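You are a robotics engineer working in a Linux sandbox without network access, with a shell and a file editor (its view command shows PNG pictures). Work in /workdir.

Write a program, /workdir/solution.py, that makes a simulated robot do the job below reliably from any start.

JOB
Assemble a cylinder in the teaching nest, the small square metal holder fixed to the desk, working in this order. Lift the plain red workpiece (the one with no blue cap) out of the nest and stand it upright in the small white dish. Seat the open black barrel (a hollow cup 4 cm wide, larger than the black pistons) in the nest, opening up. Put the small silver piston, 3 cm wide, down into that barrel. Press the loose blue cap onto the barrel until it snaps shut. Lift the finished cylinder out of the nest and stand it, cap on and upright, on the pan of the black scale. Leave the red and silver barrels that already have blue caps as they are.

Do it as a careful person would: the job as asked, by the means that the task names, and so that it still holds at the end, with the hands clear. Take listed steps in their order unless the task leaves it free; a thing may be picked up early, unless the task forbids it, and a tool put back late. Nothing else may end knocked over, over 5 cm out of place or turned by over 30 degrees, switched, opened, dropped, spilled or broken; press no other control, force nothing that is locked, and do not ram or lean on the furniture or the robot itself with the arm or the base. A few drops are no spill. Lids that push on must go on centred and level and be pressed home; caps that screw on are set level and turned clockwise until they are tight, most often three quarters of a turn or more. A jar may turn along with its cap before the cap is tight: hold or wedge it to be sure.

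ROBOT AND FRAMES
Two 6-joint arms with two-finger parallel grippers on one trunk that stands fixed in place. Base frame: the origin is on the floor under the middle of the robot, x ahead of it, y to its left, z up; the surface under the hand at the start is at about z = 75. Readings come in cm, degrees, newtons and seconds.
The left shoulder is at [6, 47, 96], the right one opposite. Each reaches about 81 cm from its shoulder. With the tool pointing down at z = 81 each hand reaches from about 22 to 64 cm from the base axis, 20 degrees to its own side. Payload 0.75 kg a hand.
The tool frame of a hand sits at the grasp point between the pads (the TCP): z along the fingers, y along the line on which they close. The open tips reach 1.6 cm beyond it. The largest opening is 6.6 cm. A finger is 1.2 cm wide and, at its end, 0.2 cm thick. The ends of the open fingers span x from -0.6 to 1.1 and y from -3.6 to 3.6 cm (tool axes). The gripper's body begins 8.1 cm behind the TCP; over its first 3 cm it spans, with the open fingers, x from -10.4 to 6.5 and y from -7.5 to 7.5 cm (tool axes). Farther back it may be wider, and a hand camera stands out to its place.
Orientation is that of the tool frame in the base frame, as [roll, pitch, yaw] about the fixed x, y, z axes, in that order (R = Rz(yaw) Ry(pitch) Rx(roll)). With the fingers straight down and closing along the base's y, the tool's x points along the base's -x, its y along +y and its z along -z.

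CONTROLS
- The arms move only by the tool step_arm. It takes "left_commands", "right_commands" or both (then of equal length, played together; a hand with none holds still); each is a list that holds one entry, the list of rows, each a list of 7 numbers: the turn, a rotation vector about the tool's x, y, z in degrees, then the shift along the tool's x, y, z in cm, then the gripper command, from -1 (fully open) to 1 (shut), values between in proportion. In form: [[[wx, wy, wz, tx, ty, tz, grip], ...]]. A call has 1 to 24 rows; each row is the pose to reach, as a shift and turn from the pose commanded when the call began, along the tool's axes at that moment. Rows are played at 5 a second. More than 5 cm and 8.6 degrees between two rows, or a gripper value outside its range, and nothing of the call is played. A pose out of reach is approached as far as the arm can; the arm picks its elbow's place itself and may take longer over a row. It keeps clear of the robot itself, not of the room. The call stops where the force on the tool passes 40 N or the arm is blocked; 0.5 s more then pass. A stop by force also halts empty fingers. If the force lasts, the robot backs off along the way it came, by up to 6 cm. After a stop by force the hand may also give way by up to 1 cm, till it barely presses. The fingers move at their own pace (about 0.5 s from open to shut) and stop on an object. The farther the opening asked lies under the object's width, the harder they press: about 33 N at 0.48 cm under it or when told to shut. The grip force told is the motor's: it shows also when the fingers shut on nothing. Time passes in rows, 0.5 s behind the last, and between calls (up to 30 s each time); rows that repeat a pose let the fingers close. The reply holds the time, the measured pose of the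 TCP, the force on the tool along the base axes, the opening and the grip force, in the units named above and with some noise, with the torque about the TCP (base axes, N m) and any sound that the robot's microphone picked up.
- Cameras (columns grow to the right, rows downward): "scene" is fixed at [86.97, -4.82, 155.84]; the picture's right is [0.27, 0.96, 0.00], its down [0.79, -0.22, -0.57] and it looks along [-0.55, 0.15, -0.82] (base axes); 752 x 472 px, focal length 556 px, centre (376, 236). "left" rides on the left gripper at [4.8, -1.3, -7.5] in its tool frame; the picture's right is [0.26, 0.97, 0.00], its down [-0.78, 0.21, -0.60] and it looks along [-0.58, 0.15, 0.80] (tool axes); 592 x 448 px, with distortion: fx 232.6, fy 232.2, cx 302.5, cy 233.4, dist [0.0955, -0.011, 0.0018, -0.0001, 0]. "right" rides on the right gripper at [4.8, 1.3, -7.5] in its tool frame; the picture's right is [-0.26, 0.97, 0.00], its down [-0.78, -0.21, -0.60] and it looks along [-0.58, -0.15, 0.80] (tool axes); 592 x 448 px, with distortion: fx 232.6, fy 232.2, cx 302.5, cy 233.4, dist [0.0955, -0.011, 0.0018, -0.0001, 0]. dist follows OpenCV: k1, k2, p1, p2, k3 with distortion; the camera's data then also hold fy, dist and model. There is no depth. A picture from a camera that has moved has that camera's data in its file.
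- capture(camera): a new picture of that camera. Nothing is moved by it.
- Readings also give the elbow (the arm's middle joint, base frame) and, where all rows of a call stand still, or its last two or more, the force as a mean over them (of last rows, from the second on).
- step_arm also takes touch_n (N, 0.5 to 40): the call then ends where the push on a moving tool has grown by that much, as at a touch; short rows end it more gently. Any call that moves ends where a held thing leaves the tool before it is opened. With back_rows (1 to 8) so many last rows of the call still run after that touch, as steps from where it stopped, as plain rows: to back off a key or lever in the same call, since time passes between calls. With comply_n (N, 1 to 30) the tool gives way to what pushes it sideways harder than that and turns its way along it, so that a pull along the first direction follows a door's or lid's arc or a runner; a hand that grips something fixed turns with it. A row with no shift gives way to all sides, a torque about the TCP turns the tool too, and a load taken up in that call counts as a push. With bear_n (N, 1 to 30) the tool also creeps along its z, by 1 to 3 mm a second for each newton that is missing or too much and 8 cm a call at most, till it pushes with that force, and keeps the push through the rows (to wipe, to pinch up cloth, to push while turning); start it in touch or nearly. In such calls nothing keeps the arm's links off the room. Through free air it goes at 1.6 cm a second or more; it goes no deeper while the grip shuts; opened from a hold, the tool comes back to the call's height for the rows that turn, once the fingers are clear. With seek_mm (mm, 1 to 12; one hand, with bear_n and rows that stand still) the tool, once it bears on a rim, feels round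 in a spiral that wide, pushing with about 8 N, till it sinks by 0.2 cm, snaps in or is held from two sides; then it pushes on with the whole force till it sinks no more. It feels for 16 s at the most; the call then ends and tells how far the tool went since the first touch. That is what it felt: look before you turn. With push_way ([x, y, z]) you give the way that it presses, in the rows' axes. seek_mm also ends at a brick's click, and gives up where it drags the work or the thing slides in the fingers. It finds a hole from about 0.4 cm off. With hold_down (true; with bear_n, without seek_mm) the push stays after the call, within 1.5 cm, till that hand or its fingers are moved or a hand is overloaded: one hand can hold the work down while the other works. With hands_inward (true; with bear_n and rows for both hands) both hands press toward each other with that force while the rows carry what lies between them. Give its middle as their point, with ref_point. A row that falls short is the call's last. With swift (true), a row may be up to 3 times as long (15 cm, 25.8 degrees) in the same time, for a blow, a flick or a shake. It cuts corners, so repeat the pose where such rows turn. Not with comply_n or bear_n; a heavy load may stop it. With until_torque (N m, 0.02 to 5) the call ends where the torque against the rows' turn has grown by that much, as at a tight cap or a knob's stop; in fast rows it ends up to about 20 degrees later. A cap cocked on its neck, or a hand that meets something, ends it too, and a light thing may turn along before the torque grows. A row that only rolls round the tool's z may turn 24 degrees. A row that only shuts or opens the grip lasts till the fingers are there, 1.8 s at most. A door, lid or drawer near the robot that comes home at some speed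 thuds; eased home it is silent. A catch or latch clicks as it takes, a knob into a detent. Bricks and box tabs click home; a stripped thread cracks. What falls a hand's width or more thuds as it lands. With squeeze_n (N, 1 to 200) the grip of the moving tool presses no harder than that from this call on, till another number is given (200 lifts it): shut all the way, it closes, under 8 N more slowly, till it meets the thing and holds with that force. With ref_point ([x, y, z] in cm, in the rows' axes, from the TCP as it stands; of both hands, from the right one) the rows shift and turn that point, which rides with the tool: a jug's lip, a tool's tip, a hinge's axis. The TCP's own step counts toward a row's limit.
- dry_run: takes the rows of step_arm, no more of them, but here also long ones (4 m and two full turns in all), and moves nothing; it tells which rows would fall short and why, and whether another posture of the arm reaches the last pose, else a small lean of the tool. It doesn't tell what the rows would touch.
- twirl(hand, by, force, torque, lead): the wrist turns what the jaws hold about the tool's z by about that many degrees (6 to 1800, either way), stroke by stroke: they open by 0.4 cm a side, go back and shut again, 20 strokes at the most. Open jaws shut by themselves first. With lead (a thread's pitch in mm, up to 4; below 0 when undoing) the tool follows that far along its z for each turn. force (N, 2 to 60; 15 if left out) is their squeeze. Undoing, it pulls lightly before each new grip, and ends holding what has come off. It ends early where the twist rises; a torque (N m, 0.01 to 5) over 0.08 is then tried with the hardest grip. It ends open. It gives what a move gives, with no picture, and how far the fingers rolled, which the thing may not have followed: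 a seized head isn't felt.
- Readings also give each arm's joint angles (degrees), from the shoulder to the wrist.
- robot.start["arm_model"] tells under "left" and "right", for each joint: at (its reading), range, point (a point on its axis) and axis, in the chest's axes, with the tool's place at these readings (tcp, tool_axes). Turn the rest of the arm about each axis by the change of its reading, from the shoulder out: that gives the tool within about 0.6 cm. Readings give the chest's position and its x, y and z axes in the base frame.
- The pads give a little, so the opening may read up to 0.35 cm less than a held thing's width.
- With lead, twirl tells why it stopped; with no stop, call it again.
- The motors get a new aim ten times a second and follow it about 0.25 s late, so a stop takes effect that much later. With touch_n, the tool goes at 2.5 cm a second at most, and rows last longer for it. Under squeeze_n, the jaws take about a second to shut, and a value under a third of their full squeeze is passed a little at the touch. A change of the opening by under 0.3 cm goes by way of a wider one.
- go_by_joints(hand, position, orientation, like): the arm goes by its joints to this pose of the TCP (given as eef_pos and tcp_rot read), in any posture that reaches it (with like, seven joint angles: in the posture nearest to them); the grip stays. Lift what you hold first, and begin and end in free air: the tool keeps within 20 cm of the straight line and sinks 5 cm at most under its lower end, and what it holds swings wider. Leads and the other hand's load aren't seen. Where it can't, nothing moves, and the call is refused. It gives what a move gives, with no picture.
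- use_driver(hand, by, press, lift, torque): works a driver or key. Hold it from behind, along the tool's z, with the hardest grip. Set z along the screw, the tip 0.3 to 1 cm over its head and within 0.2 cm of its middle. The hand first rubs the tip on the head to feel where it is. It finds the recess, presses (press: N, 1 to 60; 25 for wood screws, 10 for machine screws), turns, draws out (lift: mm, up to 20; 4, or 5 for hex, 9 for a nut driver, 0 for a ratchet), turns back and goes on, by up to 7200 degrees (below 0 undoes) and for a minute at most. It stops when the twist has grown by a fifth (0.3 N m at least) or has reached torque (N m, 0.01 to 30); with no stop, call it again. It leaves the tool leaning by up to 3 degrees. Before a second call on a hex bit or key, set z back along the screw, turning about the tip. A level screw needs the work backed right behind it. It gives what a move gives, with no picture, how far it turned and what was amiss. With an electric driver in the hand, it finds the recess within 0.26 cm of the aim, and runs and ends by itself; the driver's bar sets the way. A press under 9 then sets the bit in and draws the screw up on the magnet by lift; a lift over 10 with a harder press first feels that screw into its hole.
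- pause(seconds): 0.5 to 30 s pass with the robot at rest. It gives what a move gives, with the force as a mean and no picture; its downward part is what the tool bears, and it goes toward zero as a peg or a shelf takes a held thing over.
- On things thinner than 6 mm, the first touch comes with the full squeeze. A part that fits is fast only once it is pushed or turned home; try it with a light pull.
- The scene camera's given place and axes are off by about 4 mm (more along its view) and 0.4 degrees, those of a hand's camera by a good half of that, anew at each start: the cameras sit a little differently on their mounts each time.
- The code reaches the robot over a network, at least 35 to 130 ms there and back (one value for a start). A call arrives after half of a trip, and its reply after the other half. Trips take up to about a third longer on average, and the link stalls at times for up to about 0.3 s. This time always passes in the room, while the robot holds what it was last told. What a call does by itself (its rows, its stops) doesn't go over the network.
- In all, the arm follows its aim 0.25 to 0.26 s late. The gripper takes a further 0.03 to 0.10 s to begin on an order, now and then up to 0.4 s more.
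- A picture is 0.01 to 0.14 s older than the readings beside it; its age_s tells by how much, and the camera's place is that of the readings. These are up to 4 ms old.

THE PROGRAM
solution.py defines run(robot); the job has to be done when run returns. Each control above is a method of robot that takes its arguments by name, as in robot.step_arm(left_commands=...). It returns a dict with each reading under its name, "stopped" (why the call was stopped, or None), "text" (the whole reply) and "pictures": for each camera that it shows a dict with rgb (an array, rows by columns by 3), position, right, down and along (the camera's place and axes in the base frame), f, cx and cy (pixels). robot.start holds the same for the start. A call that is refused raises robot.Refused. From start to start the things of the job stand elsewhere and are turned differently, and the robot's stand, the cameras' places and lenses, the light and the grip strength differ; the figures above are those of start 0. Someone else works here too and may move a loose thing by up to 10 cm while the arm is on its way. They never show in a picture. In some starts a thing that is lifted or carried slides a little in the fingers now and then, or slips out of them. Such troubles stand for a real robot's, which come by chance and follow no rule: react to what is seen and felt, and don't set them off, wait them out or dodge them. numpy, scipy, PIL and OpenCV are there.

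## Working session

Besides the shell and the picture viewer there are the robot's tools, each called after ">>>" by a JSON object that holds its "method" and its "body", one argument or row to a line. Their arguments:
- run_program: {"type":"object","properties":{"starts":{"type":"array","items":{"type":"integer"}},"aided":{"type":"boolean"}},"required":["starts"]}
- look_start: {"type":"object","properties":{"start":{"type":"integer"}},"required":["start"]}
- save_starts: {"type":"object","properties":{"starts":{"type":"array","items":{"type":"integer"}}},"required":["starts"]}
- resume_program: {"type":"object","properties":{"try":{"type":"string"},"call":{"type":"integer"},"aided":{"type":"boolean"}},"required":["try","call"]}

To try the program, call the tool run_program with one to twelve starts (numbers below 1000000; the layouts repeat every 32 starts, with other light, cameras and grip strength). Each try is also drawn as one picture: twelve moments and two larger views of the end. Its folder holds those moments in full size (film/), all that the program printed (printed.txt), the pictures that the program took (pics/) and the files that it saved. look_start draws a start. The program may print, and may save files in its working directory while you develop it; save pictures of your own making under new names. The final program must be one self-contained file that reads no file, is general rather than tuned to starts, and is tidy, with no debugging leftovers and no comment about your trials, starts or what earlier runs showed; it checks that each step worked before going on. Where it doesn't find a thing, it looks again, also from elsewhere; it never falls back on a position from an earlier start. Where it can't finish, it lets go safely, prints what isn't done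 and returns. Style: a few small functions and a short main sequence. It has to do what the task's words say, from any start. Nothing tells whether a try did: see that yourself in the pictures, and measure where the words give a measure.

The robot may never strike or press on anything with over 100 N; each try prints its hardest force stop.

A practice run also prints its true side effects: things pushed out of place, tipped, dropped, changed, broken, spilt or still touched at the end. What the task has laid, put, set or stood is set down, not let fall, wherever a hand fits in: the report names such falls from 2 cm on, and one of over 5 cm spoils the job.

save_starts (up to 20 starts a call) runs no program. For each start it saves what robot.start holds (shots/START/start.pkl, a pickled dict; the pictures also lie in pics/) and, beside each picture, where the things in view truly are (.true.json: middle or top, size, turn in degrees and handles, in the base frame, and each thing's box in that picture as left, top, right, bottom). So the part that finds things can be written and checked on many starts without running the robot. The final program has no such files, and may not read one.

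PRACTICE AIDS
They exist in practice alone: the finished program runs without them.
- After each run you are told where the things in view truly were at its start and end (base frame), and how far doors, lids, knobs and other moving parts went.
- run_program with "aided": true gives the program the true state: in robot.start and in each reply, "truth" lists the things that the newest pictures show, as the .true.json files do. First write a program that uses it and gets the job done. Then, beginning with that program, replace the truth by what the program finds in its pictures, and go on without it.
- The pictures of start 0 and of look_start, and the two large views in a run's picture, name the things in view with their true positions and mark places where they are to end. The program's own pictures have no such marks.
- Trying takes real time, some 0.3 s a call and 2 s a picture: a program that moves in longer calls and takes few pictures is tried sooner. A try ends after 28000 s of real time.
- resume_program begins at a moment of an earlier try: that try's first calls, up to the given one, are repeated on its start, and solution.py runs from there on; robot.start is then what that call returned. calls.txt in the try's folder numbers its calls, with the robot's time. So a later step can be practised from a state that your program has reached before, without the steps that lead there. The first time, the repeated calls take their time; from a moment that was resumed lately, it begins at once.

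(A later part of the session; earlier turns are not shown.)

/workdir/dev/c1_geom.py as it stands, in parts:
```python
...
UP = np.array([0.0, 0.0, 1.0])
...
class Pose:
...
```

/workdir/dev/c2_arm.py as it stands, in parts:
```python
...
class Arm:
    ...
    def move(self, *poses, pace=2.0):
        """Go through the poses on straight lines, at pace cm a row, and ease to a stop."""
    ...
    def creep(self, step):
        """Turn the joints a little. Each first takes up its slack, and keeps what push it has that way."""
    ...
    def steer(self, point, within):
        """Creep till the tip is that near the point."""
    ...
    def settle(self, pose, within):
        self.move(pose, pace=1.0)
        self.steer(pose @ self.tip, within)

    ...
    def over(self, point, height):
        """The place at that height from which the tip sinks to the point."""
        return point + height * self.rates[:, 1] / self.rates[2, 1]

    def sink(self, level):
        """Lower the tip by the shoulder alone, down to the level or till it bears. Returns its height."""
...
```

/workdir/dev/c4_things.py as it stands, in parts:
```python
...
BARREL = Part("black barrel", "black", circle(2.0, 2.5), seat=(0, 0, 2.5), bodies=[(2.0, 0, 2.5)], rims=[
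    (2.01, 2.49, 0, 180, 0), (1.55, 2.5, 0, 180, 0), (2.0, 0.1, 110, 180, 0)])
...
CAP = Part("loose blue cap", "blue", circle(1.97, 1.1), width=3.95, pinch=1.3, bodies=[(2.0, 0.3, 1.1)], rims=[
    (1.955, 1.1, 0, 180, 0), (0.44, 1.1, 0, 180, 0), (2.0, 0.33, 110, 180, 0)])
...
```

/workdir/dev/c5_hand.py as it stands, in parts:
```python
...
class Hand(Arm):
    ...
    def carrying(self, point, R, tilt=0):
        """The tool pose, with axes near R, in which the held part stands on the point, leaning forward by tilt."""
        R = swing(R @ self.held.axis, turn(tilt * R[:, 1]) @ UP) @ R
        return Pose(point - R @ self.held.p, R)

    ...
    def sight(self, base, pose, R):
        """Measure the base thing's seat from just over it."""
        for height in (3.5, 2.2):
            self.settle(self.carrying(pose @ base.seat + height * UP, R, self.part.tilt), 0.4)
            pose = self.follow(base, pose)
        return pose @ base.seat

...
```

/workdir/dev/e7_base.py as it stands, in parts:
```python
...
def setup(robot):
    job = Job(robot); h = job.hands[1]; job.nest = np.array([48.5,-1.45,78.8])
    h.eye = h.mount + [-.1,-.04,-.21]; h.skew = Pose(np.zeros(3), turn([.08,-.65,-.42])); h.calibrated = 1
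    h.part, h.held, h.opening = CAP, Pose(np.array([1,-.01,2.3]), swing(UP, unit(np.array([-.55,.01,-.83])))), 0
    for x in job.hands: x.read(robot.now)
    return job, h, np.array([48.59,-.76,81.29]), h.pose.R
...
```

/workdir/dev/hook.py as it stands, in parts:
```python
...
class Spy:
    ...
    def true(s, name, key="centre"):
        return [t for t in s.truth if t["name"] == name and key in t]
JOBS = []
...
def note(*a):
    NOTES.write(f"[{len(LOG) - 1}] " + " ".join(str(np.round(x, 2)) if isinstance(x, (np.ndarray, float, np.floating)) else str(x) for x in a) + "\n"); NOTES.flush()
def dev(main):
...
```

```bash
cd /workdir && cat dev/c3_*.py dev/c4_*.py
```

```text
# ---------------------------------------------------------------- pictures

def camera_pose(picture):
    return Pose(np.array(picture["position"], float),
                turn(rotvec(np.column_stack([picture[k] for k in ("right", "down", "along")]))))


def sample(image, pixels):
    """The image's values at an array of pixel positions."""
    flat = np.clip(pixels, -1e4, 1e4).astype(np.float32).reshape(-1, pixels.shape[-2], 2)
    values = cv2.remap(image, flat, None, cv2.INTER_CUBIC, borderMode=cv2.BORDER_REPLICATE)
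    return values.reshape(pixels.shape[:-1] + image.shape[2:])


class View:
    """A picture with its camera's model and with what stands in the way."""

    def __init__(self, picture, pose=None, tool=None, gap=OPEN):
        self.picture, self.pose, self.tool, self.gap = picture, pose or camera_pose(picture), tool, gap
        rgb = picture["rgb"].astype(np.float32)
        grey = rgb.min(2)
        low, high = np.percentile(grey, [85, 97])
        self.rgb = rgb / rgb[(grey >= low) & (grey <= high)].mean(0)      # the desk is white
        self.light = self.rgb ** 2.2
        self.grain = 0.004 + np.median(np.linalg.norm(np.diff(cv2.blur(self.rgb, (1, 3)), axis=1), axis=2))
        self.free = np.pad(np.ones(np.array(grey.shape) - 6, np.float32), 3)

    def project(self, points):
        c, q = self.picture, self.pose.inv @ points
        x, y = np.moveaxis(np.clip(q[..., :2] / np.maximum(q[..., 2:], 0.01), -2, 2), -1, 0)
        k1, k2, p1, p2, k3 = c.get("dist", np.zeros(5))
        r2 = x * x + y * y
        gain = 1 + r2 * (k1 + r2 * (k2 + r2 * k3))
        return np.stack([(x * gain + 2 * p1 * x * y + p2 * (r2 + 2 * x * x)) * c["f"] + c["cx"],
                         (y * gain + p1 * (r2 + 2 * y * y) + 2 * p2 * x * y) * c.get("fy", c["f"]) + c["cy"]], -1)

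    def cover(self, part, pose):
        """Leave out the piece of the picture that this part fills."""
        rings = [circle(radius + 0.15, z)[:, :3] for radius, *ends in part.bodies for z in ends]
        cv2.fillConvexPoly(self.free, cv2.convexHull(self.project(pose @ np.vstack(rings)).astype(np.int32)), 0)
        return self

    def shows(self, points):
        """Which points lie in the free part of the picture and not behind the fingers."""
        shown = sample(self.free, self.project(points)) > 0.5
        if self.tool is not None:
            eye = self.tool.inv @ self.pose.p
            rays = self.tool.inv @ points - eye
            for z in np.arange(-4.5, 1.65, 0.2):
                reach = (z - eye[2]) / np.maximum(rays[..., 2:], 0.01)
                shown &= ~(in_fingers(eye + reach * rays, self.gap, 0.1) & (reach[..., 0] < 0.97))
        return shown

    def edges(self, points, tangents, contrast, reach):
        """For each point of an outline, the nearby edge: its pixel, its normal and how clear it is."""
        pixels = self.project(points)
        along = unit(self.project(points + 0.01 * tangents) - pixels + 1e-9)
        normals = along[:, ::-1] * [1, -1]
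        offsets = np.arange(-reach - 1.75, reach + 1.8, 0.25)
        line = pixels[:, None] + offsets[:, None] * normals[:, None]
        offsets = offsets[3:-3]

        def steps(image):
            profile = sum(sample(image, line + side * along[:, None]) for side in (-1, 0, 1)) / 3
            step = profile[:, 6:] - profile[:, :-6]
            return np.where(contrast == 0, np.linalg.norm(step, axis=2), np.maximum(0, contrast * step.sum(2) / 1.7))

        # Only in linear light does an edge lie at the same place whatever is behind it.
        top = steps(self.light)
        left, right = np.roll(top, 2, 1), np.roll(top, -2, 1)
        places = offsets + (right - left) / np.maximum(4 * (2 * top - left - right), 1e-9)
        peak = (np.abs(places - offsets) < 0.2) & (top > left) & (np.abs(offsets) <= reach)
        strength = peak * steps(self.rgb) / self.grain
        best = np.arange(len(points)), np.argmax(strength * (1 - 0.6 * (offsets / reach) ** 2), 1)
        shift = np.clip(places[best], -reach, reach)
        return pixels + shift[:, None] * normals, normals, np.clip((strength[best] - 1.5) / 4, 0, 1)


def align(view, outline, pose, spans, step):
    """Shift the pose, by up to spans, to where its outline lies best on the picture's edges."""
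    marks = outline(pose.inv @ view.pose.p)
    marks = marks[view.shows(pose @ marks[:, :3])]
    if len(marks) < 20:
        return pose
    local, tangents, contrast = np.split(marks[::1 + len(marks) // 150], [3, 6], axis=1)
    along = unit(view.project(pose @ (local + 0.01 * tangents)) - view.project(pose @ local))
    fine, coarse = (cv2.GaussianBlur(np.log(view.rgb.mean(2) + 0.1), (0, 0), blur) for blur in (1.5, 4.5))
    slopes = np.dstack(np.gradient(fine - coarse)[::-1])
    slopes *= view.free[..., None] / np.hypot(np.linalg.norm(slopes, axis=2, keepdims=True), 0.013)
    shifts = grid(*[np.arange(-span, span + 0.01, step) for span in spans]).reshape(-1, 1, 3)
    slopes = sample(slopes, view.project(pose @ local + shifts))
    across, askew = (slopes * along[:, ::-1] * [1, -1]).sum(2), (slopes * along).sum(2)
    scores = across * np.where(contrast.T == 0, across, contrast.T * np.abs(across)) - askew ** 2
    return pose + shifts[np.argmax(scores.mean(1)), 0]


def fit(view, outline, pose, shift=3.0, tilt=6.0, reaches=(5, 3.5, 2.5, 1.5, 1.5)):
    """Fit outline(eye) to the picture's edges, starting from pose, which is good to about shift
    and tilt. Returns the pose and the share of the outline that lies on an edge."""
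    guess, doubt = pose, np.r_[np.broadcast_to(shift, 3), np.broadcast_to(tilt, 3)]
    for reach in reaches:
        marks = outline(pose.inv @ view.pose.p)
        shown = view.shows(pose @ marks[:, :3])
        if shown.mean() < 0.25:
            return pose, 0.0
        local, tangents, contrast = np.split(marks[shown], [3, 6], axis=1)
        found, normals, trust = view.edges(pose @ local, tangents @ pose.R.T, contrast, reach)

        def misses(p):
            return ((view.project(p @ local) - found) * normals).sum(1)

        def nudged(d):
            return Pose(pose.p + d[:3], turn(d[3:]) @ pose.R)

        slope = np.array([(misses(nudged(d)) - misses(pose)) / 0.01 for d in 0.01 * np.eye(6)]).T
        for _ in range(4):
            miss = misses(pose)
            weight = trust / (1 + (miss / (0.25 * reach)) ** 2) / (0.6 * reach) ** 2
            drift = np.r_[pose.p - guess.p, rotvec(pose.R @ guess.R.T)]
            pose = nudged(-np.linalg.solve(slope.T @ (slope * weight[:, None]) + np.diag(doubt ** -2.0),
                                           slope.T @ (weight * miss) + drift / doubt ** 2))
    return pose, np.mean(np.sqrt(trust) / (1 + (misses(pose) / 0.6) ** 4))


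# An outline has a row for each of its points: place, tangent, and +1 or -1 where it is
# known that the picture is lighter or darker on its left.

def lines(*corners, spacing=0.15, contrast=0):
    """The outline that runs straight from corner to corner."""
    rows = []
    for a, b in zip(np.array(corners[:-1], float), np.array(corners[1:], float)):
        count = max(2, round(np.linalg.norm(b - a) / spacing))
        rows += [[*(a + (b - a) * k / (count + 1)), *unit(b - a), contrast] for k in range(1, count + 1)]
    return np.array(rows)


def circle(radius, z, angles=np.radians(np.arange(0, 360, 3)), contrast=0):
    """The outline of a level circle at these angles (radians)."""
    cos, sin, one = np.cos(angles), np.sin(angles), np.ones_like(angles)
    return np.c_[radius * cos, radius * sin, z * one, -sin, cos, 0 * one, contrast * one]


def rectangle(x, y, z, corner, **options):
    """The straight sides of a level rectangle with these half widths and round corners."""
    sides = [[corner - x, -y, z], [x - corner, -y, z]], [[x, corner - y, z], [x, y - corner, z]]
    return np.vstack([lines(*np.array(side) * [flip, flip, 1], **options) for side in sides for flip in (1, -1)])


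# ---------------------------------------------------------------- things

@dataclass(eq=False)
class Thing:
    """Something on the desk. Its pose is that of the middle of its underside, with z upward."""
    name: str
    colour: str = "any"
    face: np.ndarray = None     # the level outline by which it is spotted
    ground: str = "any"         # the colour around it
    yaws: tuple = (0,)          # the turns in which it is looked for
    seat: tuple = (0, 0, 0)     # where it bears what is put on it
    clarity: float = 0.62       # the least share of its outline that a close look must find

    def outline(self, eye):
        """The edges that show from the point eye."""
        return self.face[self.face[:, 6] != 0]

    def locate(self, view, expected, reach):
        """Its pose in a close view, and the share of its outline that is found there."""
        guesses = [align(view, self.outline, expected @ Pose(np.zeros(3), turn([0, 0, yaw])), (2.4, 2.4, 1.05), 0.15)
                   for yaw in (-3, 0, 3)]
        return max((fit(view, self.outline, guess, 0.5, (2, 2, 4)) for guess in guesses), key=lambda f: f[1])


@dataclass(eq=False)
class Part(Thing):
    """A round part."""
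    clarity: float = 0.45
    bodies: tuple = ()          # its stacked cylinders: radius, from, to
    rims: tuple = ()            # its circular edges: radius, height, arc (0 far, 180 near), contrast
    width: float = 4.0          # where it is gripped
    pinch: float = 2.0          # height at which it is gripped
    tilt: float = 0.0           # how far it leans forward as it is put in place

    def outline(self, eye):
        far, distance, pieces = np.arctan2(-eye[1], -eye[0]), np.hypot(eye[0], eye[1]), []
        for radius, z, first, last, contrast in self.rims:
            arc = np.radians(np.arange(first + 2, last, 5 / np.sqrt(radius)))
            pieces.append(circle(radius, z, far + np.r_[arc, -arc], contrast))
        for radius, low, high in self.bodies:
            for side in (-1, 1) if high - low > 0.5 and distance > 2 * radius else ():
                a = far + side * np.arccos(-radius / distance)
                x, y = radius * np.cos(a), radius * np.sin(a)
                pieces.append(lines([x, y, low + 0.05], [x, y, high - 0.05], spacing=0.12))
        return np.vstack(pieces)

    def locate(self, view, expected, reach):
        places = spot(view, self, expected.p[2] + np.arange(-1, 1.1, 0.4), expected.p, reach, 12)
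        fits = [(*fit(view, self.outline, pose), score) for score, pose in places if score > 0.3]
        return max(fits, key=lambda f: f[1] * f[2] ** 0.5, default=(expected, 0))[:2]


@dataclass(eq=False)
class Fixture(Thing):
    """A thing made of boxes, each given by its lowest and highest corner."""
    boxes: tuple = ()

    @cached_property
    def edges(self):
        return np.vstack([lines(corners[a], corners[a | b], spacing=0.2)
                          for corners in (grid(*np.transpose(box)).reshape(8, 3) for box in self.boxes)
                          for a in range(8) for b in (1, 2, 4) if not a & b])

    def outline(self, eye):
        inner = np.array(self.boxes) + [[0.02], [-0.02]]
        crossings = (inner[:, :, None] - self.edges[:, :3]) / (eye - self.edges[:, :3] + 1e-9)
        return self.edges[~(crossings.max(1).min(2) > crossings.min(1).max(2).clip(0)).any(0)]


WORKPIECE = Part("red workpiece", "red", circle(2.0, 2.5), bodies=[(2.0, 0, 2.5)], rims=[
    (1.94, 2.5, 0, 85, 0), (2.0, 2.4, 115, 180, 0), (2.0, 0.12, 110, 180, 0), (1.255, 2.5, 0, 180, 0)])
BARREL = Part("black barrel", "black", circle(2.0, 2.5), seat=(0, 0, 2.5), bodies=[(2.0, 0, 2.5)], rims=[
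    (2.01, 2.49, 0, 180, 0), (1.55, 2.5, 0, 180, 0), (2.0, 0.1, 110, 180, 0)])
PISTON = Part("silver piston", "silver", circle(1.42, 0.57), width=0.8, pinch=1.65, tilt=24,
              bodies=[(1.47, 0, 0.6), (0.4, 0.6, 2.0)], rims=[
    (1.395, 0.56, 18, 75, 0), (1.465, 0.53, 120, 180, 0), (1.48, 0.385, 100, 180, 1),
    (1.48, 0.235, 100, 180, -1), (1.465, 0.055, 110, 180, 0), (0.32, 2.0, 0, 180, 0)])
CAP = Part("loose blue cap", "blue", circle(1.97, 1.1), width=3.95, pinch=1.3, bodies=[(2.0, 0.3, 1.1)], rims=[
    (1.955, 1.1, 0, 180, 0), (0.44, 1.1, 0, 180, 0), (2.0, 0.33, 110, 180, 0)])
CYLINDER = Part("finished cylinder", "blue", circle(1.97, 3.3), bodies=[(2.0, 0, 3.3)], rims=[
    (1.955, 3.3, 0, 180, 0), (0.44, 3.3, 0, 180, 0), (2.0, 2.52, 110, 180, 0), (2.0, 0.1, 110, 180, 0)])
DISH = Thing("white dish", "white",
             np.vstack([rectangle(3.25, 3.25, 1.2, 0.6, contrast=-1), rectangle(3.5, 3.5, 1.2, 0.8)]),
             ground="white", yaws=range(0, 90, 6), seat=(0, 0, 0.2))
SCALE = Thing("scale", "black", rectangle(11, 8.5, 1.8, 2.0, spacing=0.4, contrast=-1),
              ground="white", yaws=range(0, 180, 4), seat=(0, 0, 1.8))
NEST = Fixture("nest", seat=(-0.3, 0, 3.8), clarity=0.4, boxes=[
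    [(-3.0, -3.98, 0), (3.0, 3.98, 0.33)], [(-2.67, -3.02, 2.95), (2.67, 3.02, 3.8)], [(2.23, -3.02, 3.8), (2.67, 3.02, 5.22)],
    [(-2.65, -2.97, 3.8), (2.23, -2.55, 4.78)], [(-2.65, 2.55, 3.8), (2.23, 2.97, 4.78)]])


def colour_map(rgb, colour):
    """How much each pixel has that colour, from 0 to 1."""
    r, g, b = np.moveaxis(rgb, -1, 0)
    most, least = rgb.max(-1), rgb.min(-1)
    value = {"red": lambda: ((r - np.maximum(g, b)) / (r + 0.1) - 0.2) / 0.2,
             "blue": lambda: ((b - r) / (b + 0.1) - 0.2) / 0.15,
             "black": lambda: np.minimum((0.5 - most) / 0.2, (0.16 - most + least) / 0.06),
             "silver": lambda: np.minimum((least - 0.25) / 0.15, (0.3 - (most - least) / (most + 0.1)) / 0.12),
             "white": lambda: (least - 0.35) / 0.5,
             "any": lambda: np.ones_like(r)}
    return np.clip(value[colour](), 0, 1)


def plan_view(view, z, middle, reach, cell):
    """The picture as seen from above, on the level z: its points, their colours, and which show."""
    steps = np.arange(-reach, reach, cell)
    points = grid(middle[0] + steps, middle[1] + steps, [z])[:, :, 0]
    return points, sample(view.rgb, view.project(points)), view.shows(points).astype(np.float32)


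def likeness(rgb, shown, thing, cell):
    """For each yaw and each place in a plan view, how well the thing's face fits in outline and colour."""
    smooth = cv2.GaussianBlur(rgb, (0, 0), 0.8)
    dx, dy = np.gradient(smooth, axis=(0, 1))
    xx, yy, xy = (dx * dx).sum(2), (dy * dy).sum(2), (dx * dy).sum(2)
    size = xx + yy + (0.04 * (0.3 + smooth.mean(2))) ** 2
    colour, ground = colour_map(rgb, thing.colour), colour_map(rgb, thing.ground)
    half = int(np.linalg.norm(thing.face[:, :2], axis=1).max() / cell) + 6

    def mean(image, kernel, weights=1, least=0.3):
        total = cv2.filter2D(image * shown, -1, kernel * weights / kernel.sum(), borderType=cv2.BORDER_CONSTANT)
        return total / cv2.filter2D(shown, -1, kernel / kernel.sum(), borderType=cv2.BORDER_CONSTANT).clip(least)

    for yaw in thing.yaws:
        R = turn([0, 0, yaw])
        cells = np.round((thing.face[:, :3] @ R.T)[:, :2] / cell).astype(np.int32) + half
        tx, ty, _ = (thing.face[:, 3:6] @ R.T).T
        border, straight, slanted, area = np.zeros((4, 2 * half + 1, 2 * half + 1), np.float32)
        for kernel, values in ((border, 1), (straight, ty * ty - tx * tx), (slanted, -2 * tx * ty)):
            kernel[tuple(cells.T)] = values
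        cv2.fillConvexPoly(area, cv2.convexHull(cells[:, ::-1].copy()), 1)
        around = cv2.dilate(area, np.ones((11, 11))) - cv2.dilate(area, np.ones((7, 7)))
        edge = mean((xx - yy) / size, border, straight, 0.6) + mean(2 * xy / size, border, slanted, 0.6)
        yield edge * (1.25 * mean(colour, area)).clip(0, 1) * (1.25 * mean(ground, around)).clip(0, 1)


def spot(view, thing, levels, middle, reach, count):
    """Places within reach of middle where the thing may stand on one of the levels: (score, pose), best first."""
    radius, height = np.linalg.norm(thing.face[:, :2], axis=1).max(), thing.face[0, 2]
    cell, places = max(0.125, radius / 35), []
    for level in levels:
        points, rgb, shown = plan_view(view, level + height, middle, reach + radius, cell)
        scores = np.array(list(likeness(rgb, shown, thing, cell)))
        best = scores.max(0) * (np.linalg.norm(points[..., :2] - middle[:2], axis=-1) < reach)
        for i, j in np.argwhere((best == cv2.dilate(best, np.ones((15, 15)))) & (best > 0.1)):
            yaw = thing.yaws[np.argmax(scores[:, i, j])]
            places.append((best[i, j], Pose(points[i, j] - height * UP, turn([0, 0, yaw]))))
    return sorted(places, key=lambda place: -place[0])[:count]
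```

```bash
cd /workdir && cat dev/c5_*.py
```

```text
# ---------------------------------------------------------------- hands

FINGERTIPS = np.vstack([lines(*np.array(corners) * [1, side, 1], spacing=0.1) for side in (1, -1) for corners in (
    [[-1.08, 3.555, -0.9], [-0.16, 3.3, 1.6], [0.8, 3.3, 1.6]], [[0.8, 3.576, 1.6], [1.19, 4.472, -0.4]])])


def grasp(part, foot, R):
    """The pose of a tool with axes R that grips the part standing on the point foot."""
    return Pose(foot + part.pinch * UP - R @ PINCH, R)


def hover(tool):
    """From above and a little behind a tool pose, the camera sees what lies under it."""
    return tool + 5 * UP + 2 * np.cross(UP, tool.R[:, 1])


class Hand(Arm):
    """An arm that picks parts up and sets them down, guided by its own camera."""

    def __init__(self, robot, name):
        super().__init__(robot, name)
        picture = robot.start["pictures"][name]
        self.mount = self.eye = self.pose.inv @ camera_pose(picture)        # as given, and as it is
        self.backdrop, self.calibrated = picture["rgb"], 0
        self.part = self.held = self.source = None      # what it holds, how, and where it took it

    @property
    def tip(self):
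        return self.held.p if self.part else PINCH

    def look(self):
        """A view from the hand's camera; it also renews the tool's pose."""
        picture = self.robot.capture(camera=self.name)["pictures"][self.name]
        self.pose = camera_pose(picture) @ self.mount.inv @ self.skew
        self.q = self.inverse(self.pose, self.q)
        if self.gap > OPEN - 0.1 and self.calibrated < 0.9:
            self.calibrate(picture)
        view = View(picture, self.pose @ self.eye, self.pose, self.gap)
        return self.check_held(view) if self.part else view

    def calibrate(self, picture):
        """Find from the open fingertips how far the camera sits off its given place."""
        self.backdrop = np.maximum(self.backdrop, picture["rgb"])
        view = View({**picture, "rgb": self.backdrop}, self.mount)
        points, tangents = FINGERTIPS[:, :3], FINGERTIPS[:, 3:6]
        along = unit(view.project(points + 0.01 * tangents) - view.project(points))
        outward = 2 * along[:, ::-1] * [1, -1] * np.sign(points[:, 1:2])
        shifts = grid(*[np.arange(-0.8, 0.81, 0.08)] * 3).reshape(-1, 1, 3)
        pixels, light = view.project(points + shifts), np.log(view.rgb.max(2) + 0.1)
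        steps = np.clip(sample(light, pixels + outward) - sample(light, pixels - outward), -0.7, 0.7)
        guess = Pose(shifts[np.argmax(np.abs(steps.mean(1))), 0])
        fingers, share = fit(view, lambda eye: FINGERTIPS, guess, 0.5, 0.05, (3, 2, 1.5))
        note(self.name, "calibrate", -fingers.p, share)
        if share > max(0.6, self.calibrated):
            self.eye, self.calibrated = self.mount + -fingers.p, share

    def level(self, thing, pose):
        """Correct the tool's skew by a part that stands upright. Returns the corrected pose."""
        if not isinstance(thing, Part):
            return pose
        seen, trust = self.pose.inv @ pose, 0.4 if self.part else 1
        skew = rotvec(self.skew.R @ turn(trust * rotvec(swing(pose.axis, UP)) @ self.pose.R))
        self.skew = Pose(np.zeros(3), turn(skew * min(1, 9 / (np.linalg.norm(skew) + 1e-9))))
        self.pose = self.forward(self.q)[0]
        return self.pose @ seen

    def measure(self, thing, expected, reach=4.0):
        """Find the thing near where it is expected."""
        pose, share = thing.locate(self.look(), expected, reach)
        note(self.name, "measure", thing.name, pose.p, np.degrees(pose.axis[:2]), share)
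        if share < thing.clarity or angle(pose.axis, UP) > 12 or abs(pose.p[2] - expected.p[2]) > 1.3:
            raise Missing(thing, expected)
        return self.level(thing, pose)

    def follow(self, thing, last):
        """Measure the thing again after a short move."""
        pose, share = fit(self.look(), thing.outline, last, 0.5, 2.0)
        note(self.name, "follow", thing.name, pose.p, np.degrees(pose.axis[:2]), share, "skew", rotvec(self.skew.R))
        return self.level(thing, pose) if share > thing.clarity + 0.05 else self.measure(thing, last, 1.5)

    def check_held(self, view):
        """Measure how the part lies in the fingers now, and leave it out of the view."""
        part, last = self.part, self.pose @ self.held
        if abs(self.gap - part.width + 0.12) > 0.4:
            raise Trouble(f"the {part.name} is not in the fingers")
        pose, share = fit(view, part.outline, last, [0.08, 0.08, 0.5], 3.0)
        if share < 0.65:
            pad = self.pose @ Pose(PINCH)
            guesses = [pad @ Pose(np.zeros(3), turn([0, spin, 0])) @ pad.inv @ last + slide * UP
                       for spin in (0, -12, 12, -24, 24) for slide in (0, -0.4, -0.8)]
            other, best = max((fit(view, part.outline, guess, 0.5) for guess in guesses), key=lambda f: f[1])
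            if best > share + 0.08:
                pose, share = other, best
        note(self.name, "held", (self.pose.inv @ pose).p, (self.pose.inv @ pose).axis, share, self.gap)
        if share < 0.4:
            raise Trouble(f"the {part.name} lies askew in the fingers")
        self.held = self.pose.inv @ pose
        return view.cover(part, pose)

    def carrying(self, point, R, tilt=0):
        """The tool pose, with axes near R, in which the held part stands on the point, leaning forward by tilt."""
        R = swing(R @ self.held.axis, turn(tilt * R[:, 1]) @ UP) @ R
        return Pose(point - R @ self.held.p, R)

    def pick(self, part, expected, R):
        self.travel(hover(grasp(part, expected.p, R)))
        pose = self.measure(part, expected)
        self.opening = part.width + 1.6
        for height, within in ((3.2, 0.5), (1.2, 0.3), (0, 0.2)):
            self.settle(grasp(part, pose.p + height * UP, R), within)
            pose = self.follow(part, pose)
        self.steer(pose.p + part.pinch * UP, 0.15)
        held = self.pose.inv @ pose
        note("grasp", self.pose @ PINCH - pose @ (part.pinch * UP), held.p)
        self.part, self.held, self.source = part, held + [0, -(held @ (part.pinch * UP))[1], 0], (pose.p, R)
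        self.grip(0)
        self.move(self.pose + 3 * UP, pace=0.8)
        self.look()

    def bring(self, base, expected, R):
        """Carry the held part to just over the base thing's seat. Returns that point."""
        self.travel(hover(self.carrying(expected @ base.seat, R, self.part.tilt)))
        return self.sight(base, self.measure(base, expected), R)

    def sight(self, base, pose, R):
        """Measure the base thing's seat from just over it."""
        for height in (3.5, 2.2):
            self.settle(self.carrying(pose @ base.seat + height * UP, R, self.part.tilt), 0.4)
            pose = self.follow(base, pose)
        return pose @ base.seat

    def set_down(self, point, R):
        """Lower the held part till it bears on what lies at the point, and let go."""
        self.settle(self.carrying(self.over(point, 1.5), R), 0.15)
        height = self.sink(point[2] - 2) - point[2]
        note("set down", self.pose @ self.tip - point)
        if height > 0.7 and self.source:
            raise Trouble(f"the {self.part.name} does not go down")
        self.release()

    def offers(self, rim, R):
        """Places at which to try the held part on the barrel, each after a new look."""
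        for ahead, aside in ((0, 0), (0, 0), (-0.15, 0), (0.15, 0), (0, 0.15), (0, -0.15)):
            yield rim + ahead * np.cross(R[:, 1], UP) + aside * R[:, 1]
            rim = self.sight(BARREL, Pose(rim - BARREL.seat), R)
        raise Trouble(f"the {self.part.name} does not go into the barrel")

    def insert(self, rim, R):
        """Dip the tilted piston's far edge into the barrel, slide it against the wall and lower it."""
        forward = np.cross(R[:, 1], UP)
        for aim in self.offers(rim, R):
            self.settle(self.carrying(aim - 0.45 * forward + UP, R, self.part.tilt), 0.2)
            self.steer(aim - 0.45 * forward + 0.35 * UP, 0.12)
            self.steer(aim + 0.25 * forward + 0.25 * UP, 0.15)
            height = self.sink(aim[2] - 1.1) - aim[2]
            note("insert", self.pose @ self.tip - aim)
            if height < -0.7:
                return self.release()

    def press_on(self, rim, R):
        """Set the held cap on the barrel and press till it snaps."""
        for aim in self.offers(rim, R):
            self.heard = ""
            self.settle(self.carrying(self.over(aim, 0.9), R), 0.2)
            self.steer(self.over(aim, 0.45), 0.07)
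            self.sink(aim[2] - 1)
            note("on rim", self.pose @ self.tip - aim, self.heard)
            for force in (8, 16):
                if "snap" not in self.heard:
                    self.press(force)
                    note("press", force, self.pose @ self.tip - aim, self.heard)
            if "snap" in self.heard:
                return self.release()

    def release(self):
        """Open the fingers a little and draw them up."""
        opening = self.part.width + min(1.2, 0.6 * self.part.width)
        self.part = None
        self.grip(opening)
        self.move(self.pose + 3 * UP, pace=0.6)

    def inspect(self, part, foot, R):
        """Look from close by whether the part stands on the point foot. Returns its pose."""
        self.travel(hover(grasp(part, foot, R)))
        self.grip(OPEN)
        pose = self.measure(part, Pose(foot), 2.5)
        note("inspect", part.name, pose.p - foot)
        if np.linalg.norm((pose.p - foot)[:2]) > 1.5 or abs(pose.p[2] - foot[2]) > 0.9:
            raise Trouble(f"the {part.name} is not in its place")
        return pose

    def put_back(self):
        """Set what the hand still holds down where it was taken."""
        if self.part and self.gap > 0.3:
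            (point, R), self.source = self.source, None
            self.travel(self.carrying(point + 3 * UP, R))
            self.set_down(point, R)
        self.part = None

    def park(self):
        """Go out of the way of the other arm and of the scene camera."""
        side = np.sign(self.shoulder[1])
        rest = Pose(self.shoulder + [29, -13 * side, 2], leaning(-24 * side, 0))
        if np.linalg.norm(self.pose.p - rest.p) > 2:
            self.travel(rest)
            self.grip(OPEN)
```

```bash
cd /workdir && cat dev/c6_*.py dev/hook.py dev/z_end.py dev/build.sh dev/e7_base.py dev/e7.py
```

```text
# ---------------------------------------------------------------- planning

def obstacles(view, middle, nest):
    """Points that fill what stands around the middle, judged by colour."""
    points, rgb, shown = plan_view(view, DESK + 1.3, middle, 14, 0.5)
    tops = 1.8 * shown * (colour_map(rgb, "silver") < 0.5)
    points, rgb, shown = plan_view(view, DESK + 3.3, middle, 14, 0.5)
    tops[shown * colour_map(rgb, "blue") > 0.5] = 3.3
    tops[points[..., 0] < 18.5] = 8.3                   # the robot's platform
    distance = np.linalg.norm((points - nest)[..., :2], axis=-1)
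    tops[distance < 4.2], tops[distance < 2.6] = 5.0, 7.1
    return np.vstack([points[tops > z] + (z - 3.3) * UP for z in np.arange(0.3, 8.3, 0.5)])


def hand_points(gap):
    """Points (tool frame) that fill the fingers, the camera and the rails."""
    space = grid(np.arange(-2.2, 2.5, 0.6), np.arange(-6.6, 6.7, 0.6), np.arange(1.5, -5, -0.8)).reshape(-1, 3)
    camera = grid(np.arange(3.5, 6.6), np.arange(-3, 3.1), [-7.5, -9, -11]).reshape(-1, 3)
    rails = grid([-3.5, -0.5, 2.5], [-7.5, -6, 6, 7.5], [-8.1]).reshape(-1, 3)
    return np.vstack([space[in_fingers(space, gap, 0.1)], camera, rails])


def best_turn(hand, part, foot, around, lean):
    """The easiest way to turn the hand for gripping the part on the point foot: cost, tool axes."""
    way, options = foot - hand.shoulder, [(np.inf, None)]
    points, tree = hand_points(part.width + 1.6), cKDTree(around)
    for aside in range(-75, 76, 15):
        tool = grasp(part, foot, leaning(np.degrees(np.arctan2(way[1], way[0])) + aside, lean))
        stretch = np.linalg.norm(tool @ [0, 0, -20] + 3 * UP - hand.shoulder)
        if 20 < stretch < 59:
            q = hand.posture(tool)
            if np.all((q > hand.limits[0] + 8) & (q < hand.limits[1] - 8)):
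                crowding = (1.3 - tree.query(tool @ points)[0]).clip(0)
                strains = max(0, stretch - 53) / 2, max(0, 32 - q[4]) / 7, aside / 50, lean / 30
                options.append((np.sum(np.square([*crowding, *strains])), tool.R))
    return min(options, key=lambda option: option[0])


def plan(hands, part, *stations):
    """The hand best suited to take the part from one station (foot, obstacles) to another, and its tool axes at each."""
    options = [(hand, [best_turn(hand, part, *station, lean - tilt) for station, tilt in zip(stations, (0, part.tilt))])
               for hand in hands for lean in range(4, 60, 6)]
    hand, turns = min(options, key=lambda option: sum(cost for cost, R in option[1]))
    if any(R is None for cost, R in turns):
        raise Trouble(f"the {part.name} is out of reach")
    note("plan", part.name, hand.name, [(round(float(c), 1), round(angle(R[:, 2], -UP)), hand.posture(grasp(part, s[0], R)).round().tolist()) for (c, R), s in zip(turns, stations)])
    return hand, *[R for cost, R in turns]


# ---------------------------------------------------------------- the job

NOTHING = np.zeros((0, 3))


def likelihood(view, thing, pose, score):
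    """How sure it is that a spotted thing is there, and how it ranks among others like it."""
    def share(model, start):
        return fit(view, model.outline, start, [1, 1, 0.5], [2, 2, 5], (2.5, 1.5, 1.5))[1]

    own = share(thing, pose)
    if thing is CAP:        # the loose one, rather than one that sits on a barrel
        ray = view.pose.p - pose.p - 1.1 * UP
        return score ** 2 * own, own - share(CYLINDER, pose + 2.2 * (ray / ray[2] - UP))
    return score ** 2 * own, score ** 2 * own


class Job:
    """The two hands and what is known about the desk."""

    def __init__(self, robot):
        self.robot, self.hands = robot, [Hand(robot, "left"), Hand(robot, "right")]
        self.nest = None        # middle of the nest's floor
        self.refuted = []       # things and places where a close look did not find them
        self.snapped = False

    def clear_for(self, user=None):
        for hand in self.hands:
            if hand is not user:
                hand.park()

    def views(self):
        """Fresh views of the desk: from the scene camera, then from the hands at several places."""
        self.clear_for()
        yield View(self.robot.capture(camera="scene")["pictures"]["scene"])
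        for inward, distance in ((50, 46), (20, 46), (55, 30), (20, 32)):
            for hand in self.hands:
                self.clear_for(hand)
                R = leaning(-inward * np.sign(hand.shoulder[1]), 5)
                hand.travel(Pose(hand.shoulder + distance * np.cross(R[:, 1], UP), R))
                yield hand.look()

    def sightings(self, view, thing):
        """Where the view shows the thing, in the nest or else on the desk, the likeliest first."""
        if self.nest is None:
            areas = [(np.array([48, -2, DESK + NEST.seat[2]]), 40)]
        else:
            areas = [(self.nest + 2.3 * (thing in (PISTON, CAP)) * UP, 2.5), (np.array([48, -2, DESK + 0.2]), 40)]
        for middle, reach in areas[-2 if isinstance(thing, Part) else -1:]:
            places = [(*likelihood(view, thing, pose, score), pose) for score, pose in spot(view, thing, middle[2:], middle, reach, 6)
                      if not any(other is thing and np.linalg.norm(p - pose.p) < 2 for other, p in self.refuted)]
            note("sight", thing.name, [(round(float(a), 2), round(float(b), 2), p.p.round(1).tolist()) for a, b, p in places if a > 0.15])
            yield from (pose for sure, rank, pose in sorted(places, key=lambda place: -place[1]) if sure > 0.22)

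    def find(self, thing):
        """The thing's pose and the obstacles around it."""
        for view in self.views():
            for pose in self.sightings(view, thing):
                if pose.p[2] > DESK + 3:
                    return pose, NOTHING
                return pose, obstacles(view.cover(thing, pose) if isinstance(thing, Part) else view, pose.p, self.nest)
        self.refuted = []
        raise Trouble(f"the {thing.name} is not to be seen")

    def site(self, base):
        """The pose of what a part is put on, and the obstacles around it."""
        if self.nest is None:
            self.nest = self.find(WORKPIECE)[0].p
        if base in (NEST, BARREL):
            return Pose(self.nest - (base is NEST) * NEST.seat[2] * UP), NOTHING
        return self.find(base)

    def confirm(self, hand, part, seat, R):
        """Raise Trouble unless the part is where its step puts it."""
        if part is PISTON:
            barrel = hand.inspect(BARREL, seat - BARREL.seat, R)
            view = hand.look()
            inside = barrel @ np.vstack([circle(radius, 1.0)[:, :3] for radius in (0.4, 0.7, 1.0)])
            light = np.percentile(sample(view.rgb, view.project(inside)).mean(1), 60)
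            note("piston light", light)
            if light < 0.2:
                raise Trouble("the piston is not in the barrel")
        elif part is CAP:
            if not self.snapped:
                raise Trouble("the cap has not snapped shut")
            hand.inspect(CYLINDER, seat - BARREL.seat, R)
        else:
            hand.inspect(part, seat, R)

    def carry(self, part, base, place):
        """One try at taking the part to the base thing."""
        (site, around), (source, near) = self.site(base), self.find(part)
        hand, taking, giving = plan(self.hands, part, (source.p, near), (site @ base.seat, around))
        self.clear_for(hand)
        try:
            hand.pick(part, source, taking)
            seat = hand.bring(base, site, giving)
            place(hand, seat, giving)
        finally:
            self.snapped |= part is CAP and "snap" in hand.heard
            hand.put_back()
        self.confirm(hand, part, seat, giving)

    def put(self, part, base, place):
        """Take the part to the base thing till it is seen to be there. Returns whether it is."""
        for _ in range(6):
            try:
                self.carry(part, base, place)
                return True
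            except (Trouble, self.robot.Refused) as trouble:
                print(f"Trying again: {trouble}")
                note("TROUBLE", trouble)
                if isinstance(trouble, Missing):
                    self.refuted.append((trouble.thing, trouble.pose.p))
        return False


STEPS = [("stand the red workpiece in the dish", WORKPIECE, DISH, Hand.set_down),
         ("seat the barrel in the nest", BARREL, NEST, Hand.set_down),
         ("put the piston into the barrel", PISTON, BARREL, Hand.insert),
         ("press the cap onto the barrel", CAP, BARREL, Hand.press_on),
         ("stand the cylinder on the scale", CYLINDER, SCALE, Hand.set_down)]


def run(robot):
    job = Job(robot)
    for number, (task, *step) in enumerate(STEPS):
        if not job.put(*step):
            print("Not done:", "; ".join(task for task, *_ in STEPS[number:]))
            break
    else:
        print("The cylinder is assembled and stands on the scale.")
    job.clear_for()


# ---------------- dev hooks
import pickle as _pk, time as _t
LOG = []
class Spy:
    def __init__(s, robot):
        s._r = robot; s.start = robot.start; s.Refused = robot.Refused; s.truth = robot.start.get("truth")
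        if "RESUME" in globals():
            import glob
            old = _pk.load(open(glob.glob(f"/workdir/runs/{RESUME[0]}*/log.pkl")[0], "rb"))
            s.old = old; s.start = dict(old[0]["r"]); s.now = robot.pause(seconds=0.5)
        LOG.append(dict(call="start", kw={}, r=dict(s.start)))
    def __getattr__(s, name):
        f = getattr(s._r, name)
        def g(**kw):
            if JOBS: LOG[-1]["state"] = snapshot(JOBS[-1])
            r = f(**kw)
            if "truth" in r: s.truth = r["truth"]
            LOG.append(dict(call=name, kw=kw, r=dict(r)))
            return r
        return g
    def true(s, name, key="centre"):
        return [t for t in s.truth if t["name"] == name and key in t]
JOBS = []
_init = Job.__init__
def _job(self, robot): _init(self, robot); JOBS.append(self)
Job.__init__ = _job
_PARTS = dict(WORKPIECE=WORKPIECE, BARREL=BARREL, PISTON=PISTON, CAP=CAP, CYLINDER=CYLINDER)
def snapshot(job):
    pk = lambda p: p and (p.p, p.R)
    return dict(nest=job.nest, snapped=job.snapped, hands=[dict(eye=pk(h.eye), skew=pk(h.skew), held=pk(h.held), source=h.source, opening=h.opening, calibrated=h.calibrated,
                part=next((k for k, v in _PARTS.items() if v is h.part), None)) for h in job.hands])
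def restored(robot, index):
    job = Job(robot); st = robot.old[index]["state"]; job.nest, job.snapped = st["nest"], st["snapped"]
    for h, d in zip(job.hands, st["hands"]):
        h.eye, h.skew, h.held = [d[k] and Pose(*d[k]) for k in ("eye", "skew", "held")]
        h.source, h.opening, h.calibrated, h.part = d["source"], d["opening"], d["calibrated"], _PARTS.get(d["part"])
        h.read(robot.now)
    return job
def note(*a):
    NOTES.write(f"[{len(LOG) - 1}] " + " ".join(str(np.round(x, 2)) if isinstance(x, (np.ndarray, float, np.floating)) else str(x) for x in a) + "\n"); NOTES.flush()
def dev(main):
    def run(robot):
        global NOTES
        NOTES = open("notes.txt", "w")
        np.set_printoptions(suppress=True, linewidth=200)
        try: main(Spy(robot))
        finally: _pk.dump(LOG, open("log.pkl", "wb"))
    return run
run = dev(run)
#!/bin/bash
cd /workdir; cat dev/c[0-9]_*.py dev/hook.py "$@" > solution.py; python3 -m py_compile solution.py
RESUME=("008",68)
def setup(robot):
    job = Job(robot); h = job.hands[1]; job.nest = np.array([48.5,-1.45,78.8])
    h.eye = h.mount + [-.1,-.04,-.21]; h.skew = Pose(np.zeros(3), turn([.08,-.65,-.42])); h.calibrated = 1
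    h.part, h.held, h.opening = CAP, Pose(np.array([1,-.01,2.3]), swing(UP, unit(np.array([-.55,.01,-.83])))), 0
    for x in job.hands: x.read(robot.now)
    return job, h, np.array([48.59,-.76,81.29]), h.pose.R
def tr(robot, tag):
    c = [t for t in robot.true("blue barrel cap") if t["centre"][2] > 79]; b = robot.true("black cylinder barrel")
    if c and b: note("T", tag, "cap-barrel", np.subtract(c[0]["centre"], b[0]["centre"]), "tilts", c[0]["tilt"], b[0]["tilt"], "barrel", b[0]["centre"], JOBS[-1].hands[1].heard)
def main(robot):
    job, h, rim, R = setup(robot); f = np.cross(R[:,1], UP)
    aim = rim + 0.15 * f + 0.15 * R[:,1]
    h.settle(h.carrying(h.over(aim, .9), R), .2); h.steer(h.over(aim, .45), .12); h.sink(aim[2] - 1); tr(robot, "on rim")
    r = robot.step_arm(right_commands=[[[0,0,0,0,0,0,1]]*3], bear_n=12, seek_mm=5, push_way=(-UP @ h.pose.R).tolist())
    note(r["text"][:900], r["stopped"]); h.read(r); tr(robot, "seek")
run = dev(main)
```

```bash
cd /workdir && cat > dev/e8.py <<'EOF'
def tr2(robot, tag, R):
    c = [t for t in robot.true("blue barrel cap") if t["centre"][2] > 79]; b = robot.true("black cylinder barrel")
    f = np.cross(R[:,1], UP)
    if c and b:
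        d = np.subtract(c[0]["centre"], b[0]["centre"])
        note("T", tag, "fwd/side/up", np.array([d @ f, d @ R[:,1], d[2] - 1.5]), "tilts", c[0]["tilt"], b[0]["tilt"], "barrel", b[0]["centre"], JOBS[-1].hands[1].heard)
def main(robot):
    job, h, rim, R = setup(robot); f = np.cross(R[:,1], UP)
    CAP.tilt = 10
    for ahead, aside in ((0,0),(0,0.2),(0,-0.2),(0.15,0.15),(-0.15,-0.15),(0,0.3)):
        note("=== trial", ahead, aside)
        rim = h.sight(BARREL, Pose(rim - BARREL.seat), R)
        aim = rim + ahead * f + aside * R[:,1]
        h.settle(h.carrying(h.over(aim - 0.35 * f, 1.0), R, CAP.tilt), .2); h.steer(h.over(aim - 0.35 * f, .6), .12); tr2(robot, "over", R)
        h.sink(aim[2] - 1); tr2(robot, "on rim", R); note("read", h.pose @ h.tip - rim)
        for k in range(2):
            h.creep(h.NIMBLE * (np.linalg.pinv(h.rates * h.NIMBLE) @ (0.35 * f - 0.05 * UP))); tr2(robot, "slid", R); note("read", h.pose @ h.tip - rim, h.aim - h.q)
        if "snap" in h.heard: return
        h.move(h.pose + 1.5 * UP, pace=0.5)
        # bring the barrel back is not possible; go on
run = dev(main)
EOF
dev/build.sh dev/e7_base.py dev/e8.py
```

```text
(no output)
```

>>> {"method": "resume_program", "body": {
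  "try": "008_start5",
  "call": 127,
  "aided": true
}}

```text
start 5: the program crashed; ended at 214 s after 23 calls; force stops 0; side effects: black barrel/cap is still touched; picture: runs/010_start5/film.png
truly, at the start (base frame, cm): red workpiece middle [48.5, -1.5, 80.0], turned -90.0 degrees; white weighing dish top [32.9, 2.2, 75.2], turned -94.0 degrees; black cylinder barrel middle [56.8, -17.6, 76.2], turned -97.0 degrees; teaching nest on the desk top [48.5, -1.5, 78.8], turned -90.0 degrees; silver piston middle [59.7, -3.5, 76.4], turned -90.0 degrees; black cylinder barrel top [56.8, -17.6, 75.3], turned -97.0 degrees; parts scale pan top [58.8, 18.0, 76.8], turned -90.0 degrees; blue barrel cap middle [50.0, -19.0, 77.8], turned -90.0 degrees; red cylinder barrel middle [50.0, -19.0, 76.2], turned -90.0 degrees; blue barrel cap middle [50.0, -11.0, 77.8], turned -90.0 degrees; white weighing dish middle [32.9, 2.2, 75.6], turned -94.0 degrees; parts scale tare button middle [48.4, 12.5, 76.9], slid to -0.0 (shut 0.0, open 0.2); grey workpiece pallet middle [54.5, -35.0, 75.6], turned -90.0 degrees; silver cylinder barrel middle [50.0, -11.0, 76.2], turned -90.0 degrees; marker pen middle [54.0, 5.0, 75.9], turned -2.0 degrees; parts scale middle [57.0, 18.0, 75.9], turned -90.0 degrees
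truly, at the end (base frame, cm): red workpiece middle [33.0, 2.3, 76.6], turned -75.0 degrees; white weighing dish top [33.0, 2.4, 75.2], turned -94.0 degrees; black cylinder barrel middle [48.5, -1.1, 83.7], turned -82.0 degrees; teaching nest on the desk top [48.5, -1.5, 78.8], turned -90.0 degrees; silver piston middle [48.5, -1.1, 83.9], turned -99.0 degrees; black cylinder barrel top [48.3, -1.2, 82.9], turned -82.0 degrees; parts scale pan top [58.8, 18.0, 76.8], turned -90.0 degrees; blue barrel cap middle [48.8, -0.9, 85.2], turned -83.0 degrees; blue barrel cap middle [50.0, -11.0, 77.8], turned -90.0 degrees; marker pen middle [54.0, 5.0, 75.9], turned -2.0 degrees; silver cylinder barrel middle [50.0, -11.0, 76.2], turned -90.0 degrees; parts scale tare button middle [48.4, 12.5, 76.9], slid to -0.0 (shut 0.0, open 0.2); yellow piston tray middle [62.0, -6.0, 75.8], turned -90.0 degrees; black piston middle [64.3, -3.5, 76.4], turned -90.0 degrees; white weighing dish middle [33.0, 2.4, 75.6], turned -94.0 degrees; blue barrel cap middle [50.0, -19.0, 77.8], turned -90.0 degrees
truly, parts that move: parts scale tare button slides from 0 (shut) to 2 (open) mm: -0 at the start, -0 to -0 on the way, -0 at the end
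Traceback (most recent call last):
  File "solution.py", line 1001, in run
    try: main(Spy(robot))
         ~~~~^^^^^^^^^^^^
  File "solution.py", line 1025, in main
    rim = h.sight(BARREL, Pose(rim - BARREL.seat), R)
  File "solution.py", line 692, in sight
    pose = self.follow(base, pose)
  File "solution.py", line 642, in follow
    return self.level(thing, pose) if share > thing.clarity + 0.05 else self.measure(thing, last, 1.5)
                                                                        ~~~~~~~~~~~~^^^^^^^^^^^^^^^^^^
  File "solution.py", line 635, in measure
    raise Missing(thing, expected)
<run_path>.Missing: the black barrel is not at [48.7 -0.7 78.7]
```

```bash
cd /workdir && cat runs/010_start5/notes.txt | grep -v "steer\|sink"
```

```text
[0] === trial 0 0
[3] right held [ 0.99 -0.01  2.3 ] [-0.55  0.01 -0.83] 0.89 3.8
[3] right follow black barrel [48.71 -0.84 78.7 ] [0.11 1.04] 0.69 skew [ 0.08 -0.65 -0.42]
[5] right held [ 0.99 -0.01  2.3 ] [-0.55  0.01 -0.83] 0.89 3.8
[5] right follow black barrel [48.73 -0.79 78.7 ] [0.19 0.59] 0.72 skew [-0.23 -0.91 -0.29]
[12] T over fwd/side/up [-0.03  0.16  0.8 ] tilts 12 0 barrel [48.6, -1.0, 80.0] 
[14] T on rim fwd/side/up [-0.03  0.15  0.3 ] tilts 12 1 barrel [48.6, -1.0, 80.1] 
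[14] read [-0.25 -0.08  0.21]
[15] T slid fwd/side/up [0.19 0.13 0.2 ] tilts 11 4 barrel [48.7, -1.0, 80.2] 
[15] read [0.01 0.03 0.17] [-0.07  0.29 -0.28  0.06 -0.79  0.07]
[16] T slid fwd/side/up [0.28 0.08 0.1 ] tilts 12 8 barrel [48.7, -0.9, 80.3] 
[16] read [0.23 0.16 0.19] [-0.02  0.3  -0.22 -0.27 -1.29  0.3 ]
[17] === trial 0 0.2
[21] right held [ 1.02 -0.01  2.29] [-0.58 -0.   -0.82] 0.9 3.8
[21] right follow black barrel [48.67 -0.71 78.87] [ 0.43 -1.08] 0.23 skew [-0.37 -1.1  -0.23]
[22] right held [ 1.03 -0.    2.28] [-0.58 -0.   -0.82] 0.89 3.8
[22] right measure black barrel [48.43 -1.05 80.63] [-2.66  0.67] 0.33
```

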